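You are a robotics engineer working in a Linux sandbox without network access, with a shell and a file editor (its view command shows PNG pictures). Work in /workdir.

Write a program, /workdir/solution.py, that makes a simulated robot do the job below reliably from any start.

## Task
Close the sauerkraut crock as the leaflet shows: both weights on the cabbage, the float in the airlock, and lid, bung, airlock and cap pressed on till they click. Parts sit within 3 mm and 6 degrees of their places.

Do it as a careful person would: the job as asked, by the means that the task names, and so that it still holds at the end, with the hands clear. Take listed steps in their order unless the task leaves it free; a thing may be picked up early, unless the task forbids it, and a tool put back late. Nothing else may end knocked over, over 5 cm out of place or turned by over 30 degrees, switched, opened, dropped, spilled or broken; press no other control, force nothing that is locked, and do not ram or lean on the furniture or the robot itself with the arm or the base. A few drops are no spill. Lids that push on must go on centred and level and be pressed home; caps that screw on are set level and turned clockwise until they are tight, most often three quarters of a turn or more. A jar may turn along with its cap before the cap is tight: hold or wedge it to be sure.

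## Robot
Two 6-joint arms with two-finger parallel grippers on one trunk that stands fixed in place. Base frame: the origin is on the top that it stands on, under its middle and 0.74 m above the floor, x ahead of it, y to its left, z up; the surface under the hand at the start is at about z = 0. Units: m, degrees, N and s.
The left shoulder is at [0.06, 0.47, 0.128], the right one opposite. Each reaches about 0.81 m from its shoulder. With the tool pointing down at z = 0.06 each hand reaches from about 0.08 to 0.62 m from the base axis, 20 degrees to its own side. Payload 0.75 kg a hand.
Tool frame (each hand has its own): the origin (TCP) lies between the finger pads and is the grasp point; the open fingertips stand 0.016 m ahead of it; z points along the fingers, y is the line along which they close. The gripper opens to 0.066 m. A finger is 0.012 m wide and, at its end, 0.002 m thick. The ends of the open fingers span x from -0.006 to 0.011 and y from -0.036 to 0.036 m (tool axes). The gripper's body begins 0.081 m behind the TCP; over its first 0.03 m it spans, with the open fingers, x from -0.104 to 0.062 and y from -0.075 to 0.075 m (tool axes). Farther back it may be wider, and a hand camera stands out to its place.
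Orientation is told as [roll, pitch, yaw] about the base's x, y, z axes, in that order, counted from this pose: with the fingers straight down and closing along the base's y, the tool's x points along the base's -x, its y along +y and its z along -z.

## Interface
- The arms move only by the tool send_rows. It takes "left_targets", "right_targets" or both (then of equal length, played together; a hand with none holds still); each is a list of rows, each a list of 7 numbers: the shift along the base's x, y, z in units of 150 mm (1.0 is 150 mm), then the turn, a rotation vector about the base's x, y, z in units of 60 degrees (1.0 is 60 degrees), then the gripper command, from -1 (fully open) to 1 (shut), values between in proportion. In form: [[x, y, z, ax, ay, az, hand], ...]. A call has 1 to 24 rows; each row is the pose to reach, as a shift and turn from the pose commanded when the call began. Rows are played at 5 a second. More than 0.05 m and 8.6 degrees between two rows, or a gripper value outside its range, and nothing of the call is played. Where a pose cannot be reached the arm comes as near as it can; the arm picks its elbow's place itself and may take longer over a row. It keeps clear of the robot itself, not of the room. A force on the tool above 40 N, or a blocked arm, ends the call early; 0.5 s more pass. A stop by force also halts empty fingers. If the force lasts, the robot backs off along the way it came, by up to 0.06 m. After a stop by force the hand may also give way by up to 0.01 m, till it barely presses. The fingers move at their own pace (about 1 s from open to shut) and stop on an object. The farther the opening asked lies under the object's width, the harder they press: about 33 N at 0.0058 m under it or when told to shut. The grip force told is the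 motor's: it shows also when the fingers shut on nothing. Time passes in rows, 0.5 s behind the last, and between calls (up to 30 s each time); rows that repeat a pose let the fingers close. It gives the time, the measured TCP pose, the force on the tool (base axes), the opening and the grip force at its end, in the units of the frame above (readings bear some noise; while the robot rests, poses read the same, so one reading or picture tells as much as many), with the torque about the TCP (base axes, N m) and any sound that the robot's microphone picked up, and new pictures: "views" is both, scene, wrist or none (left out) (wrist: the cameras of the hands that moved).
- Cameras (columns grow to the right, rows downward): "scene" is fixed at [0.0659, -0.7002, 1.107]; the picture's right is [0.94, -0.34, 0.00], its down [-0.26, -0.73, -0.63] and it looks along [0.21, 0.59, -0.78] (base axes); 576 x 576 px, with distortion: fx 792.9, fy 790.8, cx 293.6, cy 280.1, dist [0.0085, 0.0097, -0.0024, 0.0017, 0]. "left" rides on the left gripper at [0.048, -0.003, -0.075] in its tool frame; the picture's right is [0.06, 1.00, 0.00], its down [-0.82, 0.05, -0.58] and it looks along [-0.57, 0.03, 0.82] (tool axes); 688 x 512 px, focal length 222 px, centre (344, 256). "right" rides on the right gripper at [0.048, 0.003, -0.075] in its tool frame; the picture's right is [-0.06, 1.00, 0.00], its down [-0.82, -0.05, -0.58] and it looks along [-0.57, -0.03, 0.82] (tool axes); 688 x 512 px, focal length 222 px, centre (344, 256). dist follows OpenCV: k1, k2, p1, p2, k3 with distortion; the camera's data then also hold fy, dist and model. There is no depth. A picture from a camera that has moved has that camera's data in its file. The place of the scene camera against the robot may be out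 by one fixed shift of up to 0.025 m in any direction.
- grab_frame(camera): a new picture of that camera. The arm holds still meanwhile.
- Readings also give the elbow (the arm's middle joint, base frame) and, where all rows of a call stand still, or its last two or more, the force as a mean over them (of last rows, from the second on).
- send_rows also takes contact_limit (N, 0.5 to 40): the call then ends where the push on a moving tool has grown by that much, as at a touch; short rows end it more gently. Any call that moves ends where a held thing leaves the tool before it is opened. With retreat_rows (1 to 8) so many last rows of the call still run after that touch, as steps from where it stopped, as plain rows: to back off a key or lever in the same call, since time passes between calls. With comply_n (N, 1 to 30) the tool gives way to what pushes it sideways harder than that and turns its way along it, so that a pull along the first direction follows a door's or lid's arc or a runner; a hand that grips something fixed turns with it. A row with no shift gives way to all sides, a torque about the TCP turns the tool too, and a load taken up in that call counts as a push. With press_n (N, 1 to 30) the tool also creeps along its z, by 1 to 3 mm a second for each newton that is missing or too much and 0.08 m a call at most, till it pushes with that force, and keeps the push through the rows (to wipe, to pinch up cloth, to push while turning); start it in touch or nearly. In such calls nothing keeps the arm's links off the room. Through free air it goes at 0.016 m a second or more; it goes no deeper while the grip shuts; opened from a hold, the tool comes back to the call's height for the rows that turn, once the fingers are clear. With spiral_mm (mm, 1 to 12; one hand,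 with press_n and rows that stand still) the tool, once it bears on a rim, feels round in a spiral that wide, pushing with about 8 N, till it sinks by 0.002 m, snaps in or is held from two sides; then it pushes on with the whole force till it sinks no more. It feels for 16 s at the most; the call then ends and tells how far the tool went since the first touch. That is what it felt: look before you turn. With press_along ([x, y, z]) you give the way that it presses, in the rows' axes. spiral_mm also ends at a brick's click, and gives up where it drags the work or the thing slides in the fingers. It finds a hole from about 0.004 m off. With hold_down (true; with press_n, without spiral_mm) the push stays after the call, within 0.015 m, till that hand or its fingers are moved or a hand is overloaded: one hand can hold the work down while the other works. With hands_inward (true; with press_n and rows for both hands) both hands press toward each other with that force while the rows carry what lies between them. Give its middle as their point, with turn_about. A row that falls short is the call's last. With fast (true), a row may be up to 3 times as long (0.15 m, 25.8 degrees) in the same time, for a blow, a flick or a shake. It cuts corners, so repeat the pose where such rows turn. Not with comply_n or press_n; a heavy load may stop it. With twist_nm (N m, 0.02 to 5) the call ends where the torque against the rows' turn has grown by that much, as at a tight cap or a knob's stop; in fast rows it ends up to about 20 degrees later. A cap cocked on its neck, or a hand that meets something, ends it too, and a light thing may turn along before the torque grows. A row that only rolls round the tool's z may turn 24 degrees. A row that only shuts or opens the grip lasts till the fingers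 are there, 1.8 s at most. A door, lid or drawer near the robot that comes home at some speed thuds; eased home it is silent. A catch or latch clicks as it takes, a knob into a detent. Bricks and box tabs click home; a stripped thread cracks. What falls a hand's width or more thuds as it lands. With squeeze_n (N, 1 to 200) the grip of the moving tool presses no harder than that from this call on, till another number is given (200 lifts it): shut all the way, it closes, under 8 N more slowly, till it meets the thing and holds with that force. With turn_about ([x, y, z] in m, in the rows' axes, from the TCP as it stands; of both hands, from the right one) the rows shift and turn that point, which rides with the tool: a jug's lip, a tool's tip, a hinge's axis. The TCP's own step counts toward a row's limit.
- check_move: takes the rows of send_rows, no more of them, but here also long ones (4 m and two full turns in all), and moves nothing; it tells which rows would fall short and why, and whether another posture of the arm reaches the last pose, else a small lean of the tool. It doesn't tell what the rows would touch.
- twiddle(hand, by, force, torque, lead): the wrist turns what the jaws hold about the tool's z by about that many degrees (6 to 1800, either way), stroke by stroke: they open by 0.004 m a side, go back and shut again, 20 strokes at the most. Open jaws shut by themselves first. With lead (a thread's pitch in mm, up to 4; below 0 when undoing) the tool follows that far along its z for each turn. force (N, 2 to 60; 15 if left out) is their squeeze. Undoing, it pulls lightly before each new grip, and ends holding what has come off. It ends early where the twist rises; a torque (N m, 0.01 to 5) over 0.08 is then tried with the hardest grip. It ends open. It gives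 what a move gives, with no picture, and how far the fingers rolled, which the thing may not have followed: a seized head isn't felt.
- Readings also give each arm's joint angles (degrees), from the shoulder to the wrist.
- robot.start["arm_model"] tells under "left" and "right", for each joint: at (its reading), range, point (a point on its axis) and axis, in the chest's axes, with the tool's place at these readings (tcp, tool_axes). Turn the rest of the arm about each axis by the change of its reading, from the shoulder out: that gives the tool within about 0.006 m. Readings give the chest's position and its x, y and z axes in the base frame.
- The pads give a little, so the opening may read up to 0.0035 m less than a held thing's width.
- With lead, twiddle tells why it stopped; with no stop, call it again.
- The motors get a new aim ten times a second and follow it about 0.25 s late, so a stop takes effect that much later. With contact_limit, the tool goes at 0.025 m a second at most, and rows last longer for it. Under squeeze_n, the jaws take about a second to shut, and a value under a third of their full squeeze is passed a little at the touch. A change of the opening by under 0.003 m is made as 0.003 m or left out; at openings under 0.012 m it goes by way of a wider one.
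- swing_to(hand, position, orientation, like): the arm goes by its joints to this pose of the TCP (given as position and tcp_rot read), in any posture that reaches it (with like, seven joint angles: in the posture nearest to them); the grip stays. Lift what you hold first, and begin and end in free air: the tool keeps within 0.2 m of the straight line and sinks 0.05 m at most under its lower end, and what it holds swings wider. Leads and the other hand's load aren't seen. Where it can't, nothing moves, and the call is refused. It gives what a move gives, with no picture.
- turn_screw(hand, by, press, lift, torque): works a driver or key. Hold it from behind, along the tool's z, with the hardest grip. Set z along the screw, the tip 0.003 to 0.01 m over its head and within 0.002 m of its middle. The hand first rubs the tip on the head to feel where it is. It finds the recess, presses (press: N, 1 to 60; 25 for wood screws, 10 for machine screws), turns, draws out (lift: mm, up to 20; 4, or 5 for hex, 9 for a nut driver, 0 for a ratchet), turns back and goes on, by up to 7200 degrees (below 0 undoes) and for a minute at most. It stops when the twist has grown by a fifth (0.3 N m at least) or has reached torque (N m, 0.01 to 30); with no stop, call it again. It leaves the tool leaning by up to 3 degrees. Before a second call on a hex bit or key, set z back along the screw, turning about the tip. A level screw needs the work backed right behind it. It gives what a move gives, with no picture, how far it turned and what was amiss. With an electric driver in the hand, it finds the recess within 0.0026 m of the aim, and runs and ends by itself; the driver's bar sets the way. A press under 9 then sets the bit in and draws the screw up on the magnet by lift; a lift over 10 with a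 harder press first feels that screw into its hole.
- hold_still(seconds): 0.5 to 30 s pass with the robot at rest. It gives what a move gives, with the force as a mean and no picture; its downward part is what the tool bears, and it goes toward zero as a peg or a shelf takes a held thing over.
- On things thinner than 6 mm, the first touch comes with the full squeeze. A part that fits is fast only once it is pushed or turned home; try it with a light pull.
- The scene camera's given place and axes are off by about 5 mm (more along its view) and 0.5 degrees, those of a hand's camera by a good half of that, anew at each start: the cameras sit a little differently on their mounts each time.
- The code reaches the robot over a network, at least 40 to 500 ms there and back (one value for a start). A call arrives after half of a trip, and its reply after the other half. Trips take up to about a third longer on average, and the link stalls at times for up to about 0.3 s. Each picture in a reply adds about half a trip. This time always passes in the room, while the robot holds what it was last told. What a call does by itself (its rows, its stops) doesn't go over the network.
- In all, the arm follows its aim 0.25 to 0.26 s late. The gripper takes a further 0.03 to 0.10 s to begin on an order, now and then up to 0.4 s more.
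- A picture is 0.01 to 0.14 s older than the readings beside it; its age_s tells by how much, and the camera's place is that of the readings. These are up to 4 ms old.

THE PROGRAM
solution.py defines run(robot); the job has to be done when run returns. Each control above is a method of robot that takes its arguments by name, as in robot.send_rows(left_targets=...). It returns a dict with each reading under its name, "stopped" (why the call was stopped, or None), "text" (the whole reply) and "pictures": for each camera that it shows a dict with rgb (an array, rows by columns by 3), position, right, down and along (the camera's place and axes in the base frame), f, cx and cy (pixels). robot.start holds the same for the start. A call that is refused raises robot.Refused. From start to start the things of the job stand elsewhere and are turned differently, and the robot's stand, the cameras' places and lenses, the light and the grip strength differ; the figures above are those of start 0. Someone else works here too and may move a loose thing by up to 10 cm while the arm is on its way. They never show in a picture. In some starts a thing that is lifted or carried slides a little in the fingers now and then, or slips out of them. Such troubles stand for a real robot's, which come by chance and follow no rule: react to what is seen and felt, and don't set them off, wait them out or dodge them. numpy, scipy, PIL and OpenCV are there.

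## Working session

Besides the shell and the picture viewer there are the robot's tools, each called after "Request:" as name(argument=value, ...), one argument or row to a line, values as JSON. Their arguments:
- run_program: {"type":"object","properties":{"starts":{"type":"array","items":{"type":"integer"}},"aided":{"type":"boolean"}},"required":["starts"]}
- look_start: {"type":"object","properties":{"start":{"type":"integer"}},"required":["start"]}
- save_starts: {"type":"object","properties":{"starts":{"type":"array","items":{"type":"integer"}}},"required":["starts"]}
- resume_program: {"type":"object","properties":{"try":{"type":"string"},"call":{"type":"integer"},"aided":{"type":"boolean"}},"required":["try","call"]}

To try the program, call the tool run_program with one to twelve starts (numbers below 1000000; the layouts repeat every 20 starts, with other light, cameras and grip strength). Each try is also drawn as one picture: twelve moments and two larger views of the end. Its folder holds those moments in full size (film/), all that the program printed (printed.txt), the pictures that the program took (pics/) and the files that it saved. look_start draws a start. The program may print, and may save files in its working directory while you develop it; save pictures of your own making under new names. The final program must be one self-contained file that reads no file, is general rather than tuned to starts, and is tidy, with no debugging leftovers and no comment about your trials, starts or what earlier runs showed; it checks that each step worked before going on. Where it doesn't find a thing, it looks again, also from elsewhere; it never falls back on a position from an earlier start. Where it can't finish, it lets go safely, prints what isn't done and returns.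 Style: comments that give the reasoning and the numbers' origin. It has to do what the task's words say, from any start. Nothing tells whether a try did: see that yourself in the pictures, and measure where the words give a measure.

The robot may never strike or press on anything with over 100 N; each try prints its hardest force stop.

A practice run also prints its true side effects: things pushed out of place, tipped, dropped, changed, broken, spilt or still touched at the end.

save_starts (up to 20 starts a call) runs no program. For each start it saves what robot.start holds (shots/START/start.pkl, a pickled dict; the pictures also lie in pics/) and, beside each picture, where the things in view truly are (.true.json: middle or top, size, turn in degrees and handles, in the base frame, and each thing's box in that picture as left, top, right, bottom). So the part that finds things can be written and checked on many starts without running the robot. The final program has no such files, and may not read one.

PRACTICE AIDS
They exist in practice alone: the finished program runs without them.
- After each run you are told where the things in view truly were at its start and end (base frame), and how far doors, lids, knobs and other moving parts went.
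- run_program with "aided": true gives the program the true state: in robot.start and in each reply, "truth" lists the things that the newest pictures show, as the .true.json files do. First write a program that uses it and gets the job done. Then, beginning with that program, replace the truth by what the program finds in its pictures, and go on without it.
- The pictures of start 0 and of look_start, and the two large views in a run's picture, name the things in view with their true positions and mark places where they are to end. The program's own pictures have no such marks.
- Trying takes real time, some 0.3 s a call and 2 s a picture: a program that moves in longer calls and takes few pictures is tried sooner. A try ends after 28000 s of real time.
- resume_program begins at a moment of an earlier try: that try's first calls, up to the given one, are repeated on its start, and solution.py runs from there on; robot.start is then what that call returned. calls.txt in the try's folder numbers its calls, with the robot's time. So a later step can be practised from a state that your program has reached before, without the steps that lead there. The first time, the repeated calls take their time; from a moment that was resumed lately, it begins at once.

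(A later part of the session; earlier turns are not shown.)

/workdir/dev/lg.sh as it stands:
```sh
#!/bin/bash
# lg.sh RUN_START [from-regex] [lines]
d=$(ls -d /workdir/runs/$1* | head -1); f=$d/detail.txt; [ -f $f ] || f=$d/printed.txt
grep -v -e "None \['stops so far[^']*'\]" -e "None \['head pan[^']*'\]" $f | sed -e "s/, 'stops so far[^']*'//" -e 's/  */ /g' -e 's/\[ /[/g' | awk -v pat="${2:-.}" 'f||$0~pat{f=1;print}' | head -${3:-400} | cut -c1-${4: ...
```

```bash
cd /workdir/dev; ./lg.sh 016_start4 "take airlock" | grep -v "look" | head -42; echo ------; ./lg.sh 016_start1 | grep -e "^==" -e "^the" -e stopped -e found -e sits -e reloc -e heard -e reach; ./lg.sh 016_start1 "take float" 24;  ./lg.sh 016_start2 "^.287" 14
```

```text
== take airlock right 3.4 lean 8 at [431. -353. 18.] to [330. 25. 153.]
 lower -2.4 from [-0.2 -1. 21.5] via [0.2 -0.8 12.1] [0.2 -0.9 3.5] [-1. -1. -1.] [-1.2 -0.4 -2.2] [0.1 -0.2 -2.4] ang [0.1 0.3 -0.6] F[-0.7 0.3 0.3]
 lower 8.0 from [4.9 0.3 17.9] via [1.7 0.3 14.1] [-0.7 -0.8 11.2] [0.2 -1.5 8. ] ang [-2. -1.1 -0.4] F[0.9 1.5 2.3]
 lower 20.4 from [0. -1.6 35.9] via [-1.2 -0.9 31.4] [0.7 -0.5 28. ] [-0.2 -0.3 23.7] [-1.5 0.3 20.4] ang [-0.6 -2.1 0.4] F[1.1 0. 4.2]
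the airlock caught on an edge
 lower 0.7 from [-3.8 0.6 27.8] via [-4. 2.2 30.3] [-0.6 -0. 31.4] [-0.4 -0.2 23.6] [-0.8 0.6 16.3] [0.2 -0.5 7.5] [-0.8 -0.4 1. ] [0.1 -1. -0.5] [0. 0.1 0.7] ang [0.4 -4.4 0.1] F[-0.9 -2.5 0.8]
 lower 28.4 from [-0.5 -0.3 28.6] via [-3.7 2.9 23.7] [-0.6 1.2 26.2] [0.8 0.7 28.4] ang [-0.1 -0.8 -0.1] F[1.9 2. -0.3]
the airlock caught on an edge
 lower 0.9 from [-2.8 -0. 28.3] via [-0.7 0.3 23.9] [-1. -0.6 16.6] [0.6 -0.2 6.5] [-0.3 -0.4 0.9] ang [-0.3 1.1 -0.1] F[1.6 1.2 2.7]
 lower 1.9 from [-0.3 -0.9 28.7] via [0.3 0.4 24.2] [-0.8 -0.4 19. ] [0.1 -0.4 13.5] [-0.3 -0.3 8.2] [0.2 0.2 2.2] [0.2 0.2 2. ] [-0.1 0.8 2. ] [-0.2 1. 1.9] ang [1.5 1. -0.1] F[2.8 1.1 8.1]
 press [-0.6 0.1 -0.5]mm [-0.3 -0.6 0.1]deg F[4.5 3.8 13.3] gap 35.2
 [297] send_rows: None ['heard: snap']
 press [-0.7 -0.4 -1.7]mm [-0.6 -1.3 0.1]deg F[-2. 2.4 17.1] gap 35.2
 press [-0.3 -0.5 -1.5]mm [-0.2 -0.5 0. ]deg F[0.8 0.9 6.1] gap 35.2
== take float left 2.9 lean 23 at [477. 174. 18.] to [330. 25. 205.]
 lower -1.7 from [-4. 2.2 18.9] via [-1.3 1.5 18.9] [-0.7 0.2 10.9] [0.2 0.9 3. ] [0.7 0.9 -0.6] [-0.7 -0.1 -1.7] ang [-0.5 -0. -0.4] F[2.3 -1.5 1.9]
 lower 0.4 from [1. 2.7 38.1] via [-0.1 -0.3 30.2] [-0.5 0.4 22.8] [-0.2 1.4 13.6] [-0.3 -0.1 6.8] [-0.3 -0.1 0.4] ang [-0.9 -0.9 -0.1] F[1.1 0.4 3.7]
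== take float left 2.9 lean 23 at [390. 299. 18.] to [329. 25. 205.]
 lower -0.3 from [-0.7 -1. 26.7] via [-1.9 -0.5 16.7] [-0.1 0.3 8.7] [-0.4 -0. -0.3] ang [0.3 -0.3 0.1] F[0. 1. 1.8]
 lower 0.4 from [4. -4.5 20.8] via [1.8 -1.5 18.7] [2.7 -2.9 2.2] [-0.6 -0.5 2.7] [-0. -0.7 0.4] ang [2. 1.3 0.2] F[6.6 -9.6 4.9]
 lower -0.7 from [-0.2 -0.6 30.9] via [0.4 -3.3 24. ] [1.1 -0.3 23.1] [0.6 0.2 16.8] [0.5 0.5 10.9] [0.6 0.9 6.1] [-0.2 0.2 -0.7] ang [1.2 1.1 0.2] F[6.1 -9.1 3.6]
 sits float True [-0.5 1. 0.1]mm [0.1 0.1 -20. ]deg
== take cap left 4.9 lean 30 at [480. 20. 8.] to [330. 25. 217.]
 glide miss [-0.8 5.5 -6.3]mm [0.8 1. 0.2]deg F[0.3 0.2 2.4]
 lower -1.7 from [-1.2 6.2 18.5] via [-1.3 1.3 13.3] [1.1 -1.8 9. ] [0.7 -1.2 -1.1] [-1.3 0.1 -1.9] [-1. -0. -1.9] [-0.7 -0.4 -1.7] ang [0.2 -0.1 -0. ] F[-1.9 1.3 3.1]
 lower 0.1 from [4.1 -4.4 30.6] via [-2.3 -0.8 30.5] [-2.7 -0.4 30.2] [-1.2 -0.6 30.8] [-0.2 0.3 22.5] [0.3 0.1 14.4] [0.2 0.1 3.7] [-0.2 -0.4 0.1] ang [-0. -1.4 -0.2] F[4.9 -7.3 3.7]
 lower 2.0 from [-0.2 -0.1 19.2] via [0.2 0.8 12.7] [-0.2 0.2 9.6] [0.4 0.1 6.1] [0.2 0.1 2. ] [0.1 -0.1 2. ] ang [-1.1 -1.8 -0. ] F[3.8 -7.2 5.2]
 press [0. 0.2 -0.1]mm [-0.1 -0.1 -0. ]deg F[3.4 -6.3 7.4] gap 42.8
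 press [0.2 0.4 -0.4]mm [0. -0.4 -0.1]deg F[4.9 -7.9 11.6] gap 42.8
 press [0.2 0.2 -0.8]mm [0. -0.4 -0.1]deg F[5.2 -9.6 15.4] gap 42.8
 [393] send_rows: None ['heard: snap']
 press [-0. 0. -1.6]mm [-0. -0.4 -0.1]deg F[3.8 -8.4 18. ] gap 42.8
 press [0.1 -0.1 -1.6]mm [-0.1 -0.4 -0.1]deg F[0.5 -2. 0.1] gap 42.8
END cpu 37 t 699.8 calls 400
------
== take weight left 1.4 lean 10 at [379. 201. 7.] to [272. -15. 99.]
 sits weight True [0.5 -0.1 -0.6]mm [0.1 0.3 -31.2]deg
== take weight left 1.7 lean 10 at [156. 262. 8.] to [272. -15. 99.]
 sits weight True [0.3 1.4 -0.7]mm [-0.1 -0. 148.6]deg
== take lid right 0.5 lean 10 at [256. -288. 20.] to [271. -15. 128.]
 [137] send_rows: None ['head pan, tilt: [-1.3, 56.5]', 'heard: snap']
== take bung left 3.3 lean 15 at [214. 373. 13.] to [272. -16. 149.]
 [177] send_rows: None ['head pan, tilt: [-1.3, 56.5]', 'heard: snap']
== take airlock right 3.5 lean 15 at [453. -15. 18.] to [284. -413. 18.]
== take airlock right 1.9 lean 45 at [323. -402. 19.] to [271. -15. 153.]
 [245] send_rows: None ['head pan, tilt: [-1.3, 56.5]', 'heard: snap']
== take float left 3.5 lean 30 at [468. 58. 17.] to [271. -16. 205.]
== take float left 3.6 lean 23 at [460. 230. 18.] to [271. -15. 205.]
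the float isn't where it was
 found [302..305] float level [471. 307. 11.] err[1.2 2.2 -0.7] tilt 90.0/90
== take float left 3.5 lean 30 at [468. 58. 17.] to [271. -16. 205.]
[254] t515 look l gap 49.9 | float err[1.4 1.6 -0.7] tilt 0.3/0 sup 0.97
 glide miss [-5.4 3.2 -8.2]mm [0.9 0.8 0.1]deg F[-1.2 -0.1 2.1]
[256] t517 look l gap 49.9 | float err[1.4 1.6 -0.8] tilt 0.3/0 sup 0.97
 lower -2.7 from [-5.7 3.3 16.9] via [-1.3 2.3 12.9] [0.9 0.7 14. ] [1.4 -1.1 8.2] [1.1 -0.3 0. ] [-1.1 1. -3.3] [-0.9 0.5 -3.2] [0.2 -0.6 -2.7] ang [-0.7 0.1 -0. ] F[-1.2 0.8 1.8]
[267] t534 look l gap 22.1 | held float err[1.3 1.5 -0.5] tilt 0.7/1 sup 0.98 slid [-0.1 -0.2 0. ]mm [-0.1 0.1 0. ]deg
[269] t539 look l gap 22.1 | held float err[1.6 1.4 -0.8] tilt 0.7/1 sup 1.00 slid [0.1 -0. -0. ]mm [-0.1 0.1 -0. ]deg
 lower 0.6 from [-0.4 -0.6 40.2] via [-1.3 0.6 32.5] [-0.6 0.7 24.3] [0.9 1.1 17.3] [0.3 0.3 9.6] [-0.3 0.6 0.6] ang [-0.7 -0.6 0. ] F[1.7 -0.4 2.7]
[278] t554 look l gap 66.1 | float err[0.7 2.6 -0.3] tilt 0.2/0 sup 0.97
== take float left 3.6 lean 23 at [460. 230. 18.] to [271. -15. 205.]
[281] t558 look l gap 50.0 | float err[0.5 2.6 -0.3] tilt 0.3/0 sup 0.99
[283] t561 look l gap 50.0 | float err[0.5 2.6 -0.3] tilt 0.3/0 sup 0.97
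 lower 0.6 from [-0.9 -0.6 25.3] via [-0.9 -0. 14.5] [-0.9 -0.4 7.3] [-0.1 -0.4 0.6] ang [0.5 -0.4 -0.1] F[1. -0.8 3.4]
[290] t572 look l gap 22.1 | held float err[1.3 2.7 -0.2] tilt 0.5/0 sup 0.97 slid [0.4 -0.3 -0.4]mm [-0.1 -0.1 0. ]deg
[292] t575 look l gap 22.1 | held float err[0.9 2.5 -1.3] tilt 0.2/0 sup 0.93 slid [0.1 -0.2 -0.2]mm [-0. 0. -0.]deg
 lower 23.9 from [-0.1 -1.5 30.7] via [0.7 0.2 28.3] [0.5 -0.2 23.9] ang [-0.1 -1.2 -0.2] F[1.1 -0.8 2.7]
[298] t585 look l gap 66.1 | float err[-9.5 -5.2 6. ] tilt 0.0/90 sup None
the float isn't where it was
 found [302..305] float level [471. 307. 11.] err[1.2 2.2 -0.7] tilt 90.0/90
neither hand can take the float to its place
neither hand can take the float to its place
neither hand can take the float to its place
neither hand can take the float to its place
neither hand can take the float to its place
[287] t507 look l gap 35.4 | crock err[-3.5 1.2 0. ] tilt 0.4/0 sup 0.86 | held airlock err[-3.8 2.5 1.3] tilt 1.0/1 sup 1.00 slid [0.1 0.1 0. ]mm [0.1 -0. -0. ]deg
 lower 2.1 from [-0.5 0.2 28.3] via [0.9 -0.4 20.8] [-0.4 0.2 14.5] [-0.1 -0.1 8.1] [-0.2 0.5 2.7] [-0.1 0.2 2.5] [-0.2 0.1 2.5] [-0.3 0. 2.1] [-0.2 -0.1 2.1] ang [-0.1 0. 0. ] F[2.2 -3.2 9.3]
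 press [-0.1 -0. -0.1]mm [-0. -0. -0.]deg F[1.3 1.6 6.6] gap 35.1
 press [-0.2 0.1 -0.2]mm [-0. -0. -0.]deg F[-0.7 2.2 8.5] gap 35.1
 press [-0.3 0.1 -0.3]mm [-0.1 -0. -0. ]deg F[0.2 -1.1 16.8] gap 35.1
 press [-0.3 0.1 -0.4]mm [-0.1 0.1 -0. ]deg F[1.2 -3.3 22.5] gap 35.1
 press [-0.4 0.1 -0.5]mm [-0.1 0.1 -0. ]deg F[0.6 -2. 26.5] gap 35.1
 [302] send_rows: None ['heard: snap']
 press [-0.3 0.2 -1.2]mm [-0. 0.1 -0. ]deg F[0.6 -1.2 26.4] gap 35.1
 press [-0.1 0.4 -1. ]mm [-0. 0.1 0.1]deg F[-0.3 1.8 1.7] gap 35.1
[307] t534 look l gap 65.9 | crock err[-3.5 1.2 -0.1] tilt 0.3/0 sup 0.88
== take float left 2.3 lean 15 at [311. 348. 17.] to [189. 21. 205.]
[311] t543 look l gap 50.0 | float err[-3.8 0.8 -1.4] tilt 0.4/0 sup 0.95
[313] t545 look l gap 50.0 | float err[-3.8 0.9 -1.5] tilt 0.4/0 sup 0.97
```

```bash
cd /workdir/dev; ls; wc -l src/*.py; cat src/10_geometry.py src/20_shapes.py
```

```text
build.sh
c1.py
c2.py
c3.py
d1.py
d2.py
d3.py
d4.py
e1.py
e2.py
ed.py
eng.py
f1.py
f2.py
h1.py
hh.py
k1.py
k2.py
k3.py
k4.py
k5.py
k6.py
k7.py
k8.py
kin.py
kin0.py
lf.py
lg.sh
mont.py
ov.py
p1.py
plot.py
replay.py
rp2.py
s1.py
s2.py
sol.py
src
src_v1
t1.py
t2.py
t3.py
tl.py
w_e3.py
w_e4.py
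w_log.py
wt.py
xlib.py
xlib2.py
z1.py
z2.py
  198 src/10_geometry.py
  177 src/20_shapes.py
  256 src/30_vision.py
  259 src/40_world.py
  164 src/50_arm.py
  160 src/60_plan.py
  406 src/70_job.py
 1620 total
import copy
import itertools
from collections import namedtuple

import cv2
import numpy as np
from scipy import ndimage
from scipy.spatial.transform import Rotation

# ---------------------------------------------------------------------------
# Poses: 4x4 matrices, in metres and radians.  Most helpers take whole arrays.
# ---------------------------------------------------------------------------
MM = 0.001
DEG = np.pi / 180
X, Y, Z = np.eye(3)
inv = np.linalg.inv
norm = np.linalg.norm


def shift(offset):
    offset = np.asarray(offset, float)
    pose = np.broadcast_to(np.eye(4), offset.shape[:-1] + (4, 4)).copy()
    pose[..., :3, 3] = offset
    return pose


def turn(axis, angle):
    """Rotation about the x, y or z axis (0, 1, 2)."""
    angle = np.asarray(angle, float)
    pose = shift(np.zeros(angle.shape + (3,)))
    i, j = (axis + 1) % 3, (axis + 2) % 3
    pose[..., i, i] = pose[..., j, j] = np.cos(angle)
    pose[..., j, i] = np.sin(angle)
    pose[..., i, j] = -np.sin(angle)
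    return pose


def from_twist(twist):
    """Pose from six numbers: a shift and a rotation vector."""
    pose = shift(twist[..., :3])
    pose[..., :3, :3] = Rotation.from_rotvec(twist[..., 3:]).as_matrix()
    return pose


def to_twist(pose):
    return np.concatenate([pose[..., :3, 3], Rotation.from_matrix(pose[..., :3, :3]).as_rotvec()], -1)


def between(start, end):
    """Shift and turn from one pose to another, both along the base's axes."""
    step = shift(end[..., :3, 3] - start[..., :3, 3])
    step[..., :3, :3] = end[..., :3, :3] @ np.swapaxes(start[..., :3, :3], -1, -2)
    return to_twist(step)


def nudged(pose, twist):
    """The pose shifted and turned about its own origin, along the base's axes."""
    result = shift(pose[..., :3, 3] + twist[..., :3])
    result[..., :3, :3] = Rotation.from_rotvec(twist[..., 3:]).as_matrix() @ pose[..., :3, :3]
    return result


def carry(pose, points):
    return np.asarray(points) @ np.swapaxes(pose[..., :3, :3], -1, -2) + (
        pose[..., None, :3, 3] if pose.ndim > 2 else pose[:3, 3])


def raised(pose, height):
    return shift(Z * height) @ pose


def axes_pose(axes, position):
    """Pose from rounded axes (columns), made square again."""
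    u, _, vt = np.linalg.svd(axes)
    pose = shift(position)
    pose[:3, :3] = u @ vt
    return pose


def lean_of(pose):
    """Angle between a pose's z axis and the vertical."""
    return np.arccos(np.clip(pose[..., 2, 2], -1, 1))


def wrapped(angle):
    return (angle + np.pi) % (2 * np.pi) - np.pi


# ---------------------------------------------------------------------------
# The arms.  Link lengths are those of robot.start["arm_model"] turned back to
# zero readings, where the arm points straight up.  Here q holds the six moving
# joints, with signs chosen so that both arms obey the same formulas.
# ---------------------------------------------------------------------------
SIDES = ("left", "right")
SHOULDER = {"left": np.array([0.06, 0.47, 0.128]), "right": np.array([0.06, -0.47, 0.128])}
UPPER_ARM = np.array([0.0595, 0.0, 0.3])
FOREARM = 0.3
HAND_LENGTH = 0.1998
FULL_REACH = norm(UPPER_ARM) + FOREARM
# The joint ranges less a few degrees for sag and zero errors; the wrist's pitch
# also stays off 0, where the two roll joints line up.
Q_LOW = np.array([-168, -60, 5, -168, 14, -168]) * DEG
Q_HIGH = np.array([168, 68, 170, 168, 122, 168]) * DEG
TOOL_DOWN = turn(1, np.pi)
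# The hand cameras in the tool frame, as the interface gives them (right, down, along).
CAMERA_MOUNT = {
    "left": axes_pose([[0.0601, -0.8166, -0.574], [0.9982, 0.0492, 0.0345], [0, -0.575, 0.8181]],
                      [0.0476, -0.0029, -0.0751]),
    "right": axes_pose([[-0.0601, -0.8166, -0.574], [0.9982, -0.0492, -0.0345], [0, -0.575, 0.8181]],
                       [0.0476, 0.0029, -0.0751])}


def links(side, q):
    """The frame after each of the six joints."""
    q = np.moveaxis(np.asarray(q), -1, 0)
    frames = [shift(SHOULDER[side]) @ turn(2, q[0])]
    frames.append(frames[-1] @ turn(1, q[1]))
    frames.append(frames[-1] @ shift(UPPER_ARM) @ turn(1, q[2]))
    frames.append(frames[-1] @ shift(Z * FOREARM) @ turn(2, q[3]))
    frames.append(frames[-1] @ turn(1, q[4]))
    frames.append(frames[-1] @ turn(2, q[5]))
    return frames


def forward(side, q):
    return links(side, q)[-1] @ shift(Z * HAND_LENGTH)


def jacobian(side, q, point):
    """Shift of a point on the hand, and the hand's turn, for each joint (..., 6, 6)."""
    columns = []
    for frame, k in zip(links(side, q), (2, 1, 1, 2, 1, 2)):
        axis = frame[..., :3, k]
        columns.append(np.concatenate([np.cross(axis, point - frame[..., :3, 3]), axis], -1))
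    return np.stack(columns, -1)


def inverse(side, tool, longest=FULL_REACH):
    """Elbow-up joint angles for tool poses, and how far the wrist is from the shoulder.

    Where that is more than the longest span allowed, the wrist stops short."""
    wrist = tool[..., :3, 3] - HAND_LENGTH * tool[..., :3, 2] - SHOULDER[side]
    span = norm(wrist, axis=-1)
    upper, bend, used = norm(UPPER_ARM), np.arctan2(UPPER_ARM[0], UPPER_ARM[2]), np.minimum(span, longest)
    at_shoulder = np.arccos(np.clip((upper**2 + used**2 - FOREARM**2) / (2 * upper * used), -1, 1))
    at_elbow = np.arccos(np.clip((upper**2 + FOREARM**2 - used**2) / (2 * upper * FOREARM), -1, 1))
    waist = np.arctan2(wrist[..., 1], wrist[..., 0])
    shoulder = np.arccos(wrist[..., 2] / span) - at_shoulder - bend
    elbow = np.pi - at_elbow + bend
    rest = turn(1, -shoulder - elbow) @ turn(2, -waist) @ tool
    return np.stack([waist, shoulder, elbow, np.arctan2(rest[..., 1, 2], rest[..., 0, 2]), lean_of(rest),
                     np.arctan2(rest[..., 2, 1], -rest[..., 2, 0])], -1), span


def aimed(position, heading, lean):
    """Tool pose with level jaws; it leans towards the heading, with the camera on the low side."""
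    return shift(position) @ turn(2, heading) @ turn(1, -np.asarray(lean)) @ TOOL_DOWN


# The fingers, measured in the hand cameras' pictures.  Their ends are 11 mm wide
# and toe in, so they bear on a thing just behind the tips, a little off the TCP.
FINGER_TIP = 0.0162
FINGER_MIDDLE = np.array([0.0037, -0.001, 0.0])
OPEN_GAP = 0.066


def on_fingers(points, gap):
    """Points given as (x, outwards from the pad, z, ...), placed on both fingers."""
    both = []
    for sign in (-1, 1):
        placed = np.array(points, float)
        placed[:, 1] = sign * (placed[:, 1] + gap / 2) + FINGER_MIDDLE[1]
        both.append(placed)
    return both


def hand_balls(gap):
    """Balls (x, y, z, radius) that fill the hand, in the tool frame; the first four are the tips."""
    tips = on_fingers([(0.0005, 0.002, 0.0137, 0.0025), (0.007, 0.002, 0.0137, 0.0025)], gap)
    fingers = on_fingers([(-0.002, 0.005, 0.002, 0.005), (0.008, 0.005, 0.002, 0.005),
                          (-0.005, 0.009, -0.014, 0.008), (0.009, 0.009, -0.014, 0.008),
                          (-0.01, 0.014, -0.035, 0.011), (0.013, 0.014, -0.035, 0.011),
                          (-0.016, 0.017, -0.06, 0.015), (0.018, 0.017, -0.06, 0.015)], gap)
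    rail = [(x, y, -0.097, 0.021) for x in (-0.015, 0.015) for y in (-0.06, -0.03, 0, 0.03, 0.06)]
    cameras = [(0.053, 0, -0.089, 0.014), (-0.052, 0, -0.13, 0.018)]
    cameras += [(-0.084, y, -0.122, 0.025) for y in (-0.008, 0.008)]
    wrist = [(0, 0, -0.135, 0.032), (0, 0, -0.17, 0.036), (0, 0, -0.205, 0.042)]
    return np.vstack(tips + fingers + [rail, cameras, wrist])


def arm_balls(side, q, gap):
    """Centres and radii of the balls that fill the hand, the forearm and the elbow."""
    frames = links(side, q)
    hand = hand_balls(gap)
    forearm = np.outer(np.linspace(0, 0.25, 6), Z)
    centres = [carry(frames[-1] @ shift(Z * HAND_LENGTH), hand[:, :3]), carry(frames[2], forearm),
               carry(frames[1], [[0, 0, 0.29], [0, 0, 0.2]])]
    return np.concatenate(centres, -2), np.r_[hand[:, 3], 0.055, 0.04, 0.03, 0.03, 0.035, 0.04, 0.05, 0.035]


# ---------------------------------------------------------------------------
# The parts.  All sizes are in mm, measured by fitting these models to
# hand-camera pictures.  A part's frame has z up as it sits on the crock, with
# the origin under its axis.
# ---------------------------------------------------------------------------
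def arc(radius, height, start=0.0, end=2 * np.pi):
    """Points along a level circle, and the step from each to the next."""
    count = int((end - start) / (2 * np.pi) * (24 + 900 * radius))
    step = (end - start) / count
    angle = start + (np.arange(count) + 0.5) * step
    points = np.c_[radius * np.cos(angle), radius * np.sin(angle), np.full(count, height)]
    return points, np.cross(Z, points) * step


def segment(start, end):
    """Points about 3 mm apart along a line, and the step from each to the next."""
    start, end = np.asarray(start, float), np.asarray(end, float)
    count = 2 + int(norm(end - start) / (3 * MM))
    step = (end - start) / count
    return start + (np.arange(count)[:, None] + 0.5) * step, np.tile(step, (count, 1))


def joined(curves):
    return tuple(np.vstack(each) for each in zip(*curves))


def box_distance(*beyond):
    """Signed distance to a box, from how far a point lies beyond it along each axis."""
    outside = np.sqrt(sum(np.maximum(each, 0) ** 2 for each in beyond))
    return outside + np.minimum(np.maximum.reduce(beyond), 0)


class Turned:
    """A round part, made of tubes (inner radius, outer radius, bottom, top).

    rings are its circular edges (radius, height), barrels the walls whose
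    outline shows (radius, bottom, top)."""
    round = True

    def __init__(self, name, colour, tubes, rings, barrels):
        self.name, self.colour = name, colour
        self.tubes = np.array(tubes, float) * MM
        self.rings = [arc(radius * MM, height * MM) for radius, height in rings]
        self.barrels = np.array(barrels, float) * MM
        self.pieces = [np.vstack([arc(outer, low)[0], arc(outer, high)[0]]) for _, outer, low, high in self.tubes]
        self.radius, self.height = self.tubes[:, 1].max(), self.tubes[:, 3].max()
        self.middle = Z * self.height / 2

    def edges(self, eye):
        curves = list(self.rings)
        for radius, low, high in self.barrels:
            spread = np.arccos(min(1.0, radius / max(norm(eye[:2]), MM)))
            for angle in np.arctan2(eye[1], eye[0]) + np.array([-spread, spread]):
                foot = radius * np.array([np.cos(angle), np.sin(angle), 0])
                curves.append(segment(foot + Z * low, foot + Z * high))
        return joined(curves)

    def distance(self, points):
        r, z = np.hypot(points[..., 0], points[..., 1]), points[..., 2]
        return np.minimum.reduce([
            box_distance(np.maximum(r - outer, inner - r) if inner else r - outer, np.maximum(z - high, low - z))
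            for inner, outer, low, high in self.tubes])

    def topped(self, other, height):
        """This shape with another one fast on its axis, at this height."""
        both = copy.copy(self)
        both.tubes = np.vstack([self.tubes, other.tubes + [0, 0, height, height]])
        both.barrels = np.vstack([self.barrels, other.barrels + [0, height, height]])
        both.rings = self.rings + [(points + Z * height, steps) for points, steps in other.rings]
        both.pieces = self.pieces + [piece + Z * height for piece in other.pieces]
        both.height = height + other.height
        both.middle = Z * both.height / 2
        return both


class HalfDisc:
    """A weight: half a disc on the +y side of its frame, with a bar along x to hold it by."""
    name, colour, round = "weight", "clay", False
    radius, flat, thickness, taper, height = 61.8 * MM, 1.5 * MM, 15 * MM, 1.2 * MM, 31 * MM
    bar_length, bar_width, bar_y = 46 * MM, 12 * MM, 26.3 * MM
    middle = np.array([0, bar_y, thickness / 2])

    def __init__(self):
        curves = []
        for inset, height in ((self.taper, 0), (0, self.thickness)):
            radius, flat = self.radius - inset, self.flat + inset
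            cut = np.arcsin(flat / radius)
            curves += [arc(radius, height, cut, np.pi - cut), segment([-radius, flat, height], [radius, flat, height])]
        self.points, self.steps = joined(curves)
        bar = itertools.product(np.array([-0.5, 0.5]) * self.bar_length,
                                np.array([-0.5, 0.5]) * self.bar_width + self.bar_y, (self.thickness, self.height))
        self.pieces = [self.points, np.array(list(bar))]

    def edges(self, eye):
        """The disc's outline only: soft shadows blur the bar's edges and those between two faces."""
        outwards = np.cross(self.steps, Z) / norm(self.steps, axis=1, keepdims=True) - Z * self.taper / self.thickness
        wall_shows = ((eye - self.points) * outwards).sum(1) > 0
        face_shows = (eye[2] > self.points[:, 2]) == (self.points[:, 2] > 0)
        return self.points[wall_shows != face_shows], self.steps[wall_shows != face_shows]

    def distance(self, points):
        x, y, z = np.moveaxis(points, -1, 0)
        inset = self.taper * np.clip(1 - z / self.thickness, 0, 1)
        disc = box_distance(np.hypot(x, y) - self.radius + inset, self.flat + inset - y, np.maximum(z - self.thickness, -z))
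        bar = box_distance(abs(x) - self.bar_length / 2, abs(y - self.bar_y) - self.bar_width / 2,
                           np.maximum(z - self.height, -z))
        return np.minimum(disc, bar)


class Fingers:
    """The straight edges of the open fingers, in the tool frame."""
    round = False
    LINES = [(-0.0027, 0.0003, 0.012), (-0.02, 0.0051, -0.035),
             (0.0098, 0.0022, 0.012), (0.0153, 0.0143, -0.015),
             (-0.001, 0.0, FINGER_TIP), (0.0085, 0.0, FINGER_TIP)]

    def __init__(self, gap):
        self.curves = joined([segment(*ends) for finger in on_fingers(self.LINES, gap)
                              for ends in finger.reshape(-1, 2, 3)])

    def edges(self, eye):
        return self.curves


RIM, CABBAGE = 135 * MM, 98 * MM
CROCK = Turned("crock", "green", tubes=[(64, 78, 124.6, 135), (64, 74, 8, 130), (0, 74, 8, 98), (0, 71, 0, 20)],
               rings=[(78, 135.1), (63.9, 135.1), (78, 124.6), (64, 98), (74.1, 112.8), (74.1, 108.2), (74.1, 8)],
               barrels=[(74.1, 25, 100)])
WEIGHT = HalfDisc()
LID = Turned("lid", "wood", tubes=[(14, 78, 8, 20), (14, 23, 10, 36), (14, 63, 0, 18)],
             rings=[(78, 20.1), (78, 8), (23, 36), (14, 36.1), (23, 20.1)], barrels=[(23, 22, 35)])
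BUNG = Turned("bung", "black", tubes=[(6, 18, 14, 26), (6, 12.5, 0, 24)],
              rings=[(17.5, 25.8), (17.9, 14.2), (6, 26), (12.2, 0.3)], barrels=[(17.9, 15, 25)])
CUP = Turned("airlock", "pale", tubes=[(15.7, 18.5, 22, 77), (0, 18.5, 22, 25), (0, 4.7, 0, 24)],
             rings=[(18.3, 77), (18.3, 22), (3.2, 0.2)], barrels=[(18.3, 24, 75), (4.7, 5, 20)])
FLOAT = Turned("float", "amber", tubes=[(0, 11.4, 0, 35.8)],
               rings=[(11.3, 35.7), (11.3, 0.3)], barrels=[(11.4, 2, 34)])
CAP = Turned("cap", "red", tubes=[(0, 21.8, 0, 15.8)],
             rings=[(21.7, 15.7), (21.8, 0.4)], barrels=[(21.8, 2, 14)])
LOOSE = (WEIGHT, LID, BUNG, CUP, FLOAT, CAP)


def resting(shape, tipped):
    """The part on the table, its middle over the origin, tipped about y by this angle."""
    pose = turn(1, tipped) @ shift(-shape.middle)
    return raised(pose, -carry(pose, np.vstack(shape.pieces))[:, 2].min())


# How each part can lie.  The first way is the usual one; the others follow a fall.
UPRIGHT, LYING, UPSIDE_DOWN = 0.0, np.pi / 2, np.pi
RESTS = {shape: [resting(shape, angle) for angle in angles] for shape, angles in {
    CROCK: [UPRIGHT], WEIGHT: [UPRIGHT], LID: [UPRIGHT], BUNG: [UPRIGHT, UPSIDE_DOWN, LYING],
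    CUP: [LYING, UPSIDE_DOWN], FLOAT: [UPRIGHT, LYING], CAP: [UPRIGHT]}.items()}


def lies(pose):
    return abs(pose[2, 2]) < 0.7


def upturned(pose):
    return pose[2, 2] < -0.7


def yaw_of(pose):
    """The way that a lying part's axis points, or else its x axis."""
    return np.arctan2(*pose[1::-1, 2 if lies(pose) else 0])


def levelled(shape, pose, rests):
    """The nearest of these ways of resting, slid and turned on its floor to where the pose is."""
    middle = carry(pose, shape.middle)
    rest = min(rests, key=lambda rest: abs(lean_of(rest) - lean_of(pose))
               + 10 * abs(carry(rest, shape.middle)[2] - middle[2]))
    return (shift(middle * [1, 1, 0]) @ turn(2, yaw_of(pose) - yaw_of(rest))
            @ shift(carry(rest, shape.middle) * [-1, -1, 0]) @ rest)
```

```bash
cd /workdir/dev; cat src/30_vision.py
```

```text
# ---------------------------------------------------------------------------
# Seeing.  Colour proposes a part; its model's edges, fitted to the picture,
# tell whether it is one and where it is, to a fraction of a pixel.
# ---------------------------------------------------------------------------
# Colours as ranges of log(R/G), log(G/B) and log brightness, each less the
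# table's, which takes out the camera's colour cast and exposure.
COLOURS = {"table": ((-0.04, 0.045), (-0.055, 0.06), (-0.75, 0.45)),
           "green": ((-0.25, -0.055), (0.0, 0.5), (-0.7, 1)),
           "wood": ((0.055, 0.17), (0.07, 0.45), (-0.6, 1)),
           "clay": ((0.17, 0.46), (-0.05, 0.42), (-1.6, 0.3)),
           "amber": ((0.05, 0.5), (0.5, 4), (-1.5, 1)),
           "red": ((0.42, 3), (-0.5, 0.45), (-2, 0.5)),
           "black": ((-0.3, 0.1), (-0.5, 0.1), (-4, -0.62)),
           "pale": ((-0.4, -0.04), (-0.6, -0.07), (-0.45, 1.5))}
# The outline of a finger and its carriage, as (x, outwards from the pad, z).
FINGER_HULL = [(-0.002, 0, 0.0165), (0.0098, 0, 0.0165), (0.0155, 0.0145, -0.015), (-0.029, 0.007, -0.06),
               (0.031, 0.006, -0.057), (0.031, 0.027, -0.055), (-0.025, 0.007, -0.082), (-0.025, 0.03, -0.082),
               (0.02, 0.007, -0.074), (0.02, 0.03, -0.074)]

# pose is the best guess; unbiased is what the picture alone says, as sure as its
# information matrix; support is the share of the edge points in sight (seen) that fit.
Fit = namedtuple("Fit", "pose unbiased information support seen")


class View:
    """One picture of a hand camera.  pose is the camera's, by the latest calibration."""

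    def __init__(self, side, picture, gap):
        self.side, self.gap = side, gap
        self.rgb = np.asarray(picture["rgb"])
        self.focal = picture["f"]
        self.centre = np.array([picture["cx"], picture["cy"]]) - 0.5
        self.size = np.array(self.rgb.shape[1::-1])
        self.pose = axes_pose(np.array([picture[key] for key in ("right", "down", "along")]).T, picture["position"])
        self.read_tool = self.pose @ inv(CAMERA_MOUNT[side])
        self.q = inverse(side, self.read_tool)[0]
        self.tool = self.read_tool
        self.image = self.rgb.astype(np.float32)
        self.tint = np.zeros(3, np.float32)
        logs = np.log(cv2.GaussianBlur(self.image, (0, 0), 1.0) + 4)
        self.shades = np.dstack([logs[..., 0] - logs[..., 1], logs[..., 1] - logs[..., 2], logs.mean(2)])
        self.masked = np.zeros(self.rgb.shape[:2], bool)
        self.carried = []  # (shape, pose) of what the hands hold

    def mask_robot(self, centres, radii):
        """Leave out this hand's fingers, and the balls that fill the other arm."""
        mask = self.silhouette(on_fingers(FINGER_HULL, self.gap), self.tool).astype(np.uint8)
        mask[-50:] = 1  # the rail that the fingers run on
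        for pixel, depth, radius in zip(*self.project(centres), radii):
            if depth > 1.5 * radius and norm(pixel - self.centre) < 600:
                cv2.circle(mask, pixel.astype(int), int(1.3 * self.focal * radius / depth), 1, -1)
        self.masked = cv2.dilate(mask, np.ones((7, 7))) > 0

    def project(self, points, pose=np.eye(4)):
        """Pixels and depths of points given in the frame at this pose."""
        local = carry(inv(self.pose) @ pose, points)
        return local[..., :2] / np.maximum(local[..., 2:], 2 * MM) * self.focal + self.centre, local[..., 2]

    def rays(self, pixels):
        flat = (np.asarray(pixels, float) - self.centre) / self.focal
        return np.concatenate([flat, np.ones(flat.shape[:-1] + (1,))], -1) @ self.pose[:3, :3].T

    def on_level(self, pixels, height):
        """Where the rays through these pixels meet a level plane (far off, if they don't)."""
        rays = self.rays(pixels)
        return self.pose[:3, 3] + rays * ((height - self.pose[2, 3]) / np.minimum(rays[..., 2:], -0.02))

    def sample(self, layer, pixels, outside):
        """Values of a picture-sized array at these pixels."""
        index = np.rint(pixels).astype(int)
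        inside = ((index >= 3) & (index < self.size - 3)).all(-1)
        index = np.clip(index, 0, self.size - 1)
        return np.where(inside, layer[index[..., 1], index[..., 0]], outside)

    def coloured(self, colour):
        low, high = np.array(COLOURS[colour]).T + self.tint
        return (cv2.inRange(self.shades, low, high) > 0) & ~self.masked

    def silhouette(self, pieces, pose):
        mask = np.zeros(self.rgb.shape[:2], np.uint8)
        for piece in pieces:
            pixels, depth = self.project(piece, pose)
            if (depth > 0).sum() > 2:
                corners = np.rint(np.clip(pixels[depth > 0], -4000, 4000) * 8).astype(np.int32)
                cv2.fillConvexPoly(mask, cv2.convexHull(corners), 1, shift=3)
        return mask > 0

    def hidden(self, points, things):
        """Which of these points lie behind one of the things, given as (shape, pose)."""
        rays = self.pose[:3, 3] - points
        length = norm(rays, axis=1, keepdims=True)
        steps = np.r_[np.arange(0.7, 10, 1.0), np.arange(10, 330, 3.0)] * MM
        samples = points[:, None] + (rays / length)[:, None] * np.minimum(steps, length)[..., None]
        hidden = np.zeros(len(points), bool)
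        for shape, pose in things:
            local = carry(inv(pose), samples)
            near = (abs(local - shape.middle) < max(shape.radius, shape.height / 2) + 2 * MM).all(-1)
            hidden[np.nonzero(near)[0][shape.distance(local[near]) < -0.35 * MM]] = True
        return hidden

    def visible_edges(self, shape, pose, others):
        """Model points in sight, their pixels and their steps along the edge in pixels."""
        points, steps = shape.edges(carry(inv(pose), self.pose[:3, 3]))
        pixels, depth = self.project(points, pose)
        # The camera is between the fingers, so they never hide what is held between them.
        held = (abs(carry(inv(self.tool) @ pose, points)[:, 1] - FINGER_MIDDLE[1]) < self.gap / 2 + 2 * MM) & (depth < 0.14)
        keep = (depth > 0.02) & (held | ~self.sample(self.masked, pixels, True)) & (abs(pixels - self.centre) < self.centre - 3).all(1)
        if others is not None:
            keep[keep] = ~self.hidden(carry(pose, points[keep]), [(shape, pose), *others])
        along = self.project(points + steps * 0.01, pose)[0] - pixels
        return points[keep], pixels[keep], along[keep] * 100

    def profiles(self, pixels, tangents, reach):
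        """Offsets across each edge, half a pixel apart, and the colour contrast at each."""
        normals = tangents[:, ::-1] * [-1, 1]
        offsets = np.arange(-reach - 3, reach + 3.1, 0.5)
        total = 0
        for along in (-1, 0, 1):
            at = (pixels + along * tangents)[:, None] + offsets[:, None] * normals[:, None]
            total = total + cv2.remap(self.image, at.astype(np.float32), None, cv2.INTER_LINEAR,
                                      borderMode=cv2.BORDER_REPLICATE)
        return offsets, norm(ndimage.gaussian_filter1d(total / 3, 1.2, axis=1, order=1), axis=2) * 2

    def nearest_edges(self, pixels, tangents, reach):
        """Offset to the best edge across each model point, and whether it stands out of the grain."""
        offsets, contrast = self.profiles(pixels, tangents, reach)
        middle = contrast[:, 1:-1]
        peak = (middle >= contrast[:, 2:]) & (middle > contrast[:, :-2]) & (abs(offsets[1:-1]) <= reach)
        merit = np.minimum(middle, 25) * peak * np.exp(-0.5 * (offsets[1:-1] / (0.6 * reach)) ** 2)
        best, rows = merit.argmax(1) + 1, np.arange(len(pixels))
        before, top, after = (contrast[rows, best + k] for k in (-1, 0, 1))
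        vertex = 0.25 * (before - after) / np.minimum(before - 2 * top + after, -1e-6)
        return offsets[best] + np.clip(vertex, -0.5, 0.5), (top > 5) & peak[rows, best - 1]

    def best_slide(self, pixels, tangents, reach):
        """The shift of the whole model that lays it on the most contrast, as offsets across its edges."""
        offsets, contrast = self.profiles(pixels, tangents, reach)
        contrast = ndimage.gaussian_filter1d(np.minimum(contrast, 15), 1.5, axis=1)
        grid = np.arange(-reach, reach + 0.1, 1.0)
        slides = np.stack(np.meshgrid(grid, grid), -1).reshape(-1, 2)
        slides = slides[norm(slides, axis=1) <= reach]
        across = slides @ (tangents[:, ::-1] * [-1, 1]).T
        merit = contrast[np.arange(len(pixels)), np.rint((across - offsets[0]) * 2).astype(int)].mean(1)
        return across[(merit * (1 - 0.15 * (norm(slides, axis=1) / reach) ** 2)).argmax()]


def belief(pose, frame, shifts, turns):
    """Information matrix, in the part's frame, for these spreads along the axes of another frame."""
    local = inv(frame) @ pose
    change = np.kron(np.eye(2), local[:3, :3])
    change[:3, 3:] = np.cross(local[:3, 3], local[:3, :3].T).T
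    return change.T @ np.diag(1 / np.r_[np.ones(3) * shifts, np.ones(3) * turns] ** 2) @ change


VAGUE = belief(np.eye(4), np.eye(4), 0.02, 10 * DEG)


def fit(view, shape, guess, prior, others=(), slide=0):
    """The pose near the guess at which the shape's edges lie on the picture's; None if out of sight.

    slide is how many pixels the guess may be off.  others are the things that may hide the shape."""
    pose = guess
    for reach in ([slide] if slide else []) + [5, 3.5, 2.5, 2]:
        points, pixels, steps = view.visible_edges(shape, pose, others)
        if len(points) < 12:
            return None
        spacing = norm(steps, axis=1) + 1e-9
        tangents = steps / spacing[:, None]
        if slide:
            offsets, found = view.best_slide(pixels, tangents, int(reach)), np.ones(len(points), bool)
            slide, reach = 0, 1000
        else:
            offsets, found = view.nearest_edges(pixels, tangents, reach)
        normals = tangents[:, ::-1] * [-1, 1]
        targets = pixels + offsets[:, None] * normals
        # An edge is placed to about 0.4 px; points under 3 px apart share that error.
        share = np.minimum(spacing / 3, 1)
        for _ in range(3):
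            pixels, depth = view.project(points, pose)
            misses = ((pixels - targets) * normals).sum(1)
            pull = np.c_[normals * view.focal, -(normals * (pixels - view.centre)).sum(1)] / depth[:, None]
            pull = pull @ view.pose[:3, :3].T @ pose[:3, :3]
            rows = np.c_[pull, np.cross(points, pull) * [1, 1, not shape.round]]
            weights = found * share / 0.4**2 / (1 + (misses / (reach / 4)) ** 2)
            information = rows.T @ (rows * weights[:, None])
            gradient = rows.T @ (weights * misses)
            unbiased = pose @ from_twist(-np.linalg.solve(information + VAGUE, gradient))
            pose = pose @ from_twist(-np.linalg.solve(information + prior,
                                                      gradient + prior @ to_twist(inv(guess) @ pose)))
    return Fit(pose, unbiased, information, np.average(found & (abs(misses) < 1), weights=share), share.sum())


def painted(view, shape, pose):
    """Where a part's own colour should show.  For the crock that is the cabbage seen through its mouth."""
    if shape is CROCK:
        mouth, cabbage = (view.silhouette([arc(64 * MM, height)[0]], pose) for height in (RIM, CABBAGE))
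        return mouth & cabbage & ~view.masked
    return view.silhouette(shape.pieces, pose) & ~view.masked


def stem_evidence(view, pose):
    """Pale points less other points where the airlock's stem would stick out, if it lay at this pose."""
    pixels = view.project(np.outer(np.arange(4, 19) * MM, Z), pose)[0]
    covered = cv2.dilate(view.silhouette(CUP.pieces[:1], pose).astype(np.uint8), np.ones((5, 5))) > 0
    free = ~view.sample(covered | view.masked, pixels, True)
    return (2 * view.sample(view.coloured(CUP.colour), pixels, False) - 1)[free].sum()


def overlap(first, second):
    return np.count_nonzero(first & second) / max(np.count_nonzero(first | second), 1)


def on_table(points):
    """Within the arms' reach and ahead of the robot."""
    return (points[..., 0] > -0.02) & (points[..., 0] < 0.85) & (abs(points[..., 1]) < 0.66)


def detect(view, shape, rests, others, slack):
    """The parts of this shape that the picture shows, as (merit, Fit), the best first.

    slack is how far the camera may be from its calibrated pose, as (shift, turn)."""
    mask = view.coloured(shape.colour)
    if shape is CROCK:
        mask |= view.coloured(WEIGHT.colour)  # the weights may cover the cabbage
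    mask = cv2.morphologyEx(mask.astype(np.uint8), cv2.MORPH_CLOSE, np.ones((3, 3)))
    count, labels, stats, centroids = cv2.connectedComponentsWithStats(mask)
    finds = []
    for label in np.flatnonzero(stats[1:, cv2.CC_STAT_AREA] > 50) + 1:
        blob = ndimage.binary_fill_holes(labels == label) if shape in (LID, CUP, BUNG) else labels == label
        tries = []
        for rest in rests:
            height = (RIM + CABBAGE) / 2 if shape is CROCK else carry(rest, shape.middle)[2]
            place = view.on_level(centroids[label], height) * [1, 1, 0]
            if not on_table(place) or norm(place - view.pose[:3, 3]) > 0.62:
                continue
            if not 0.3 < blob.sum() / max(painted(view, shape, shift(place) @ rest).sum(), 1) < 2:
                continue
            yaws = [0] if shape.round and abs(rest[2, 2]) > 0.99 else np.arange(0, 360, 12) * DEG
            poses = shift(place) @ turn(2, yaws) @ rest
            merits = np.array([overlap(blob, painted(view, shape, pose)) for pose in poses])
            # The best turn and its opposite: an outline hardly tells them apart.
            tries += [poses[(merits.argmax() + k) % len(yaws)] for k in {0, len(yaws) // 2}
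                      if merits.max() > 0.4]
        results = []
        for guess in tries:
            prior = belief(guess, shift(carry(guess, shape.middle)), (0.03, 0.03, slack[0]), (slack[1], slack[1], 0.3))
            result = fit(view, shape, guess, prior, others, slide=4 + 0.2 * np.sqrt(blob.sum()))
            if result and result.seen > 12:
                match = overlap(blob, painted(view, shape, result.pose))
                if match > 0.62 and result.support > 0.5:
                    results.append((match + result.support, result))
        if results:
            finds.append(max(results, key=lambda each: each[0]))
    return sorted(finds, key=lambda each: -each[0])
```

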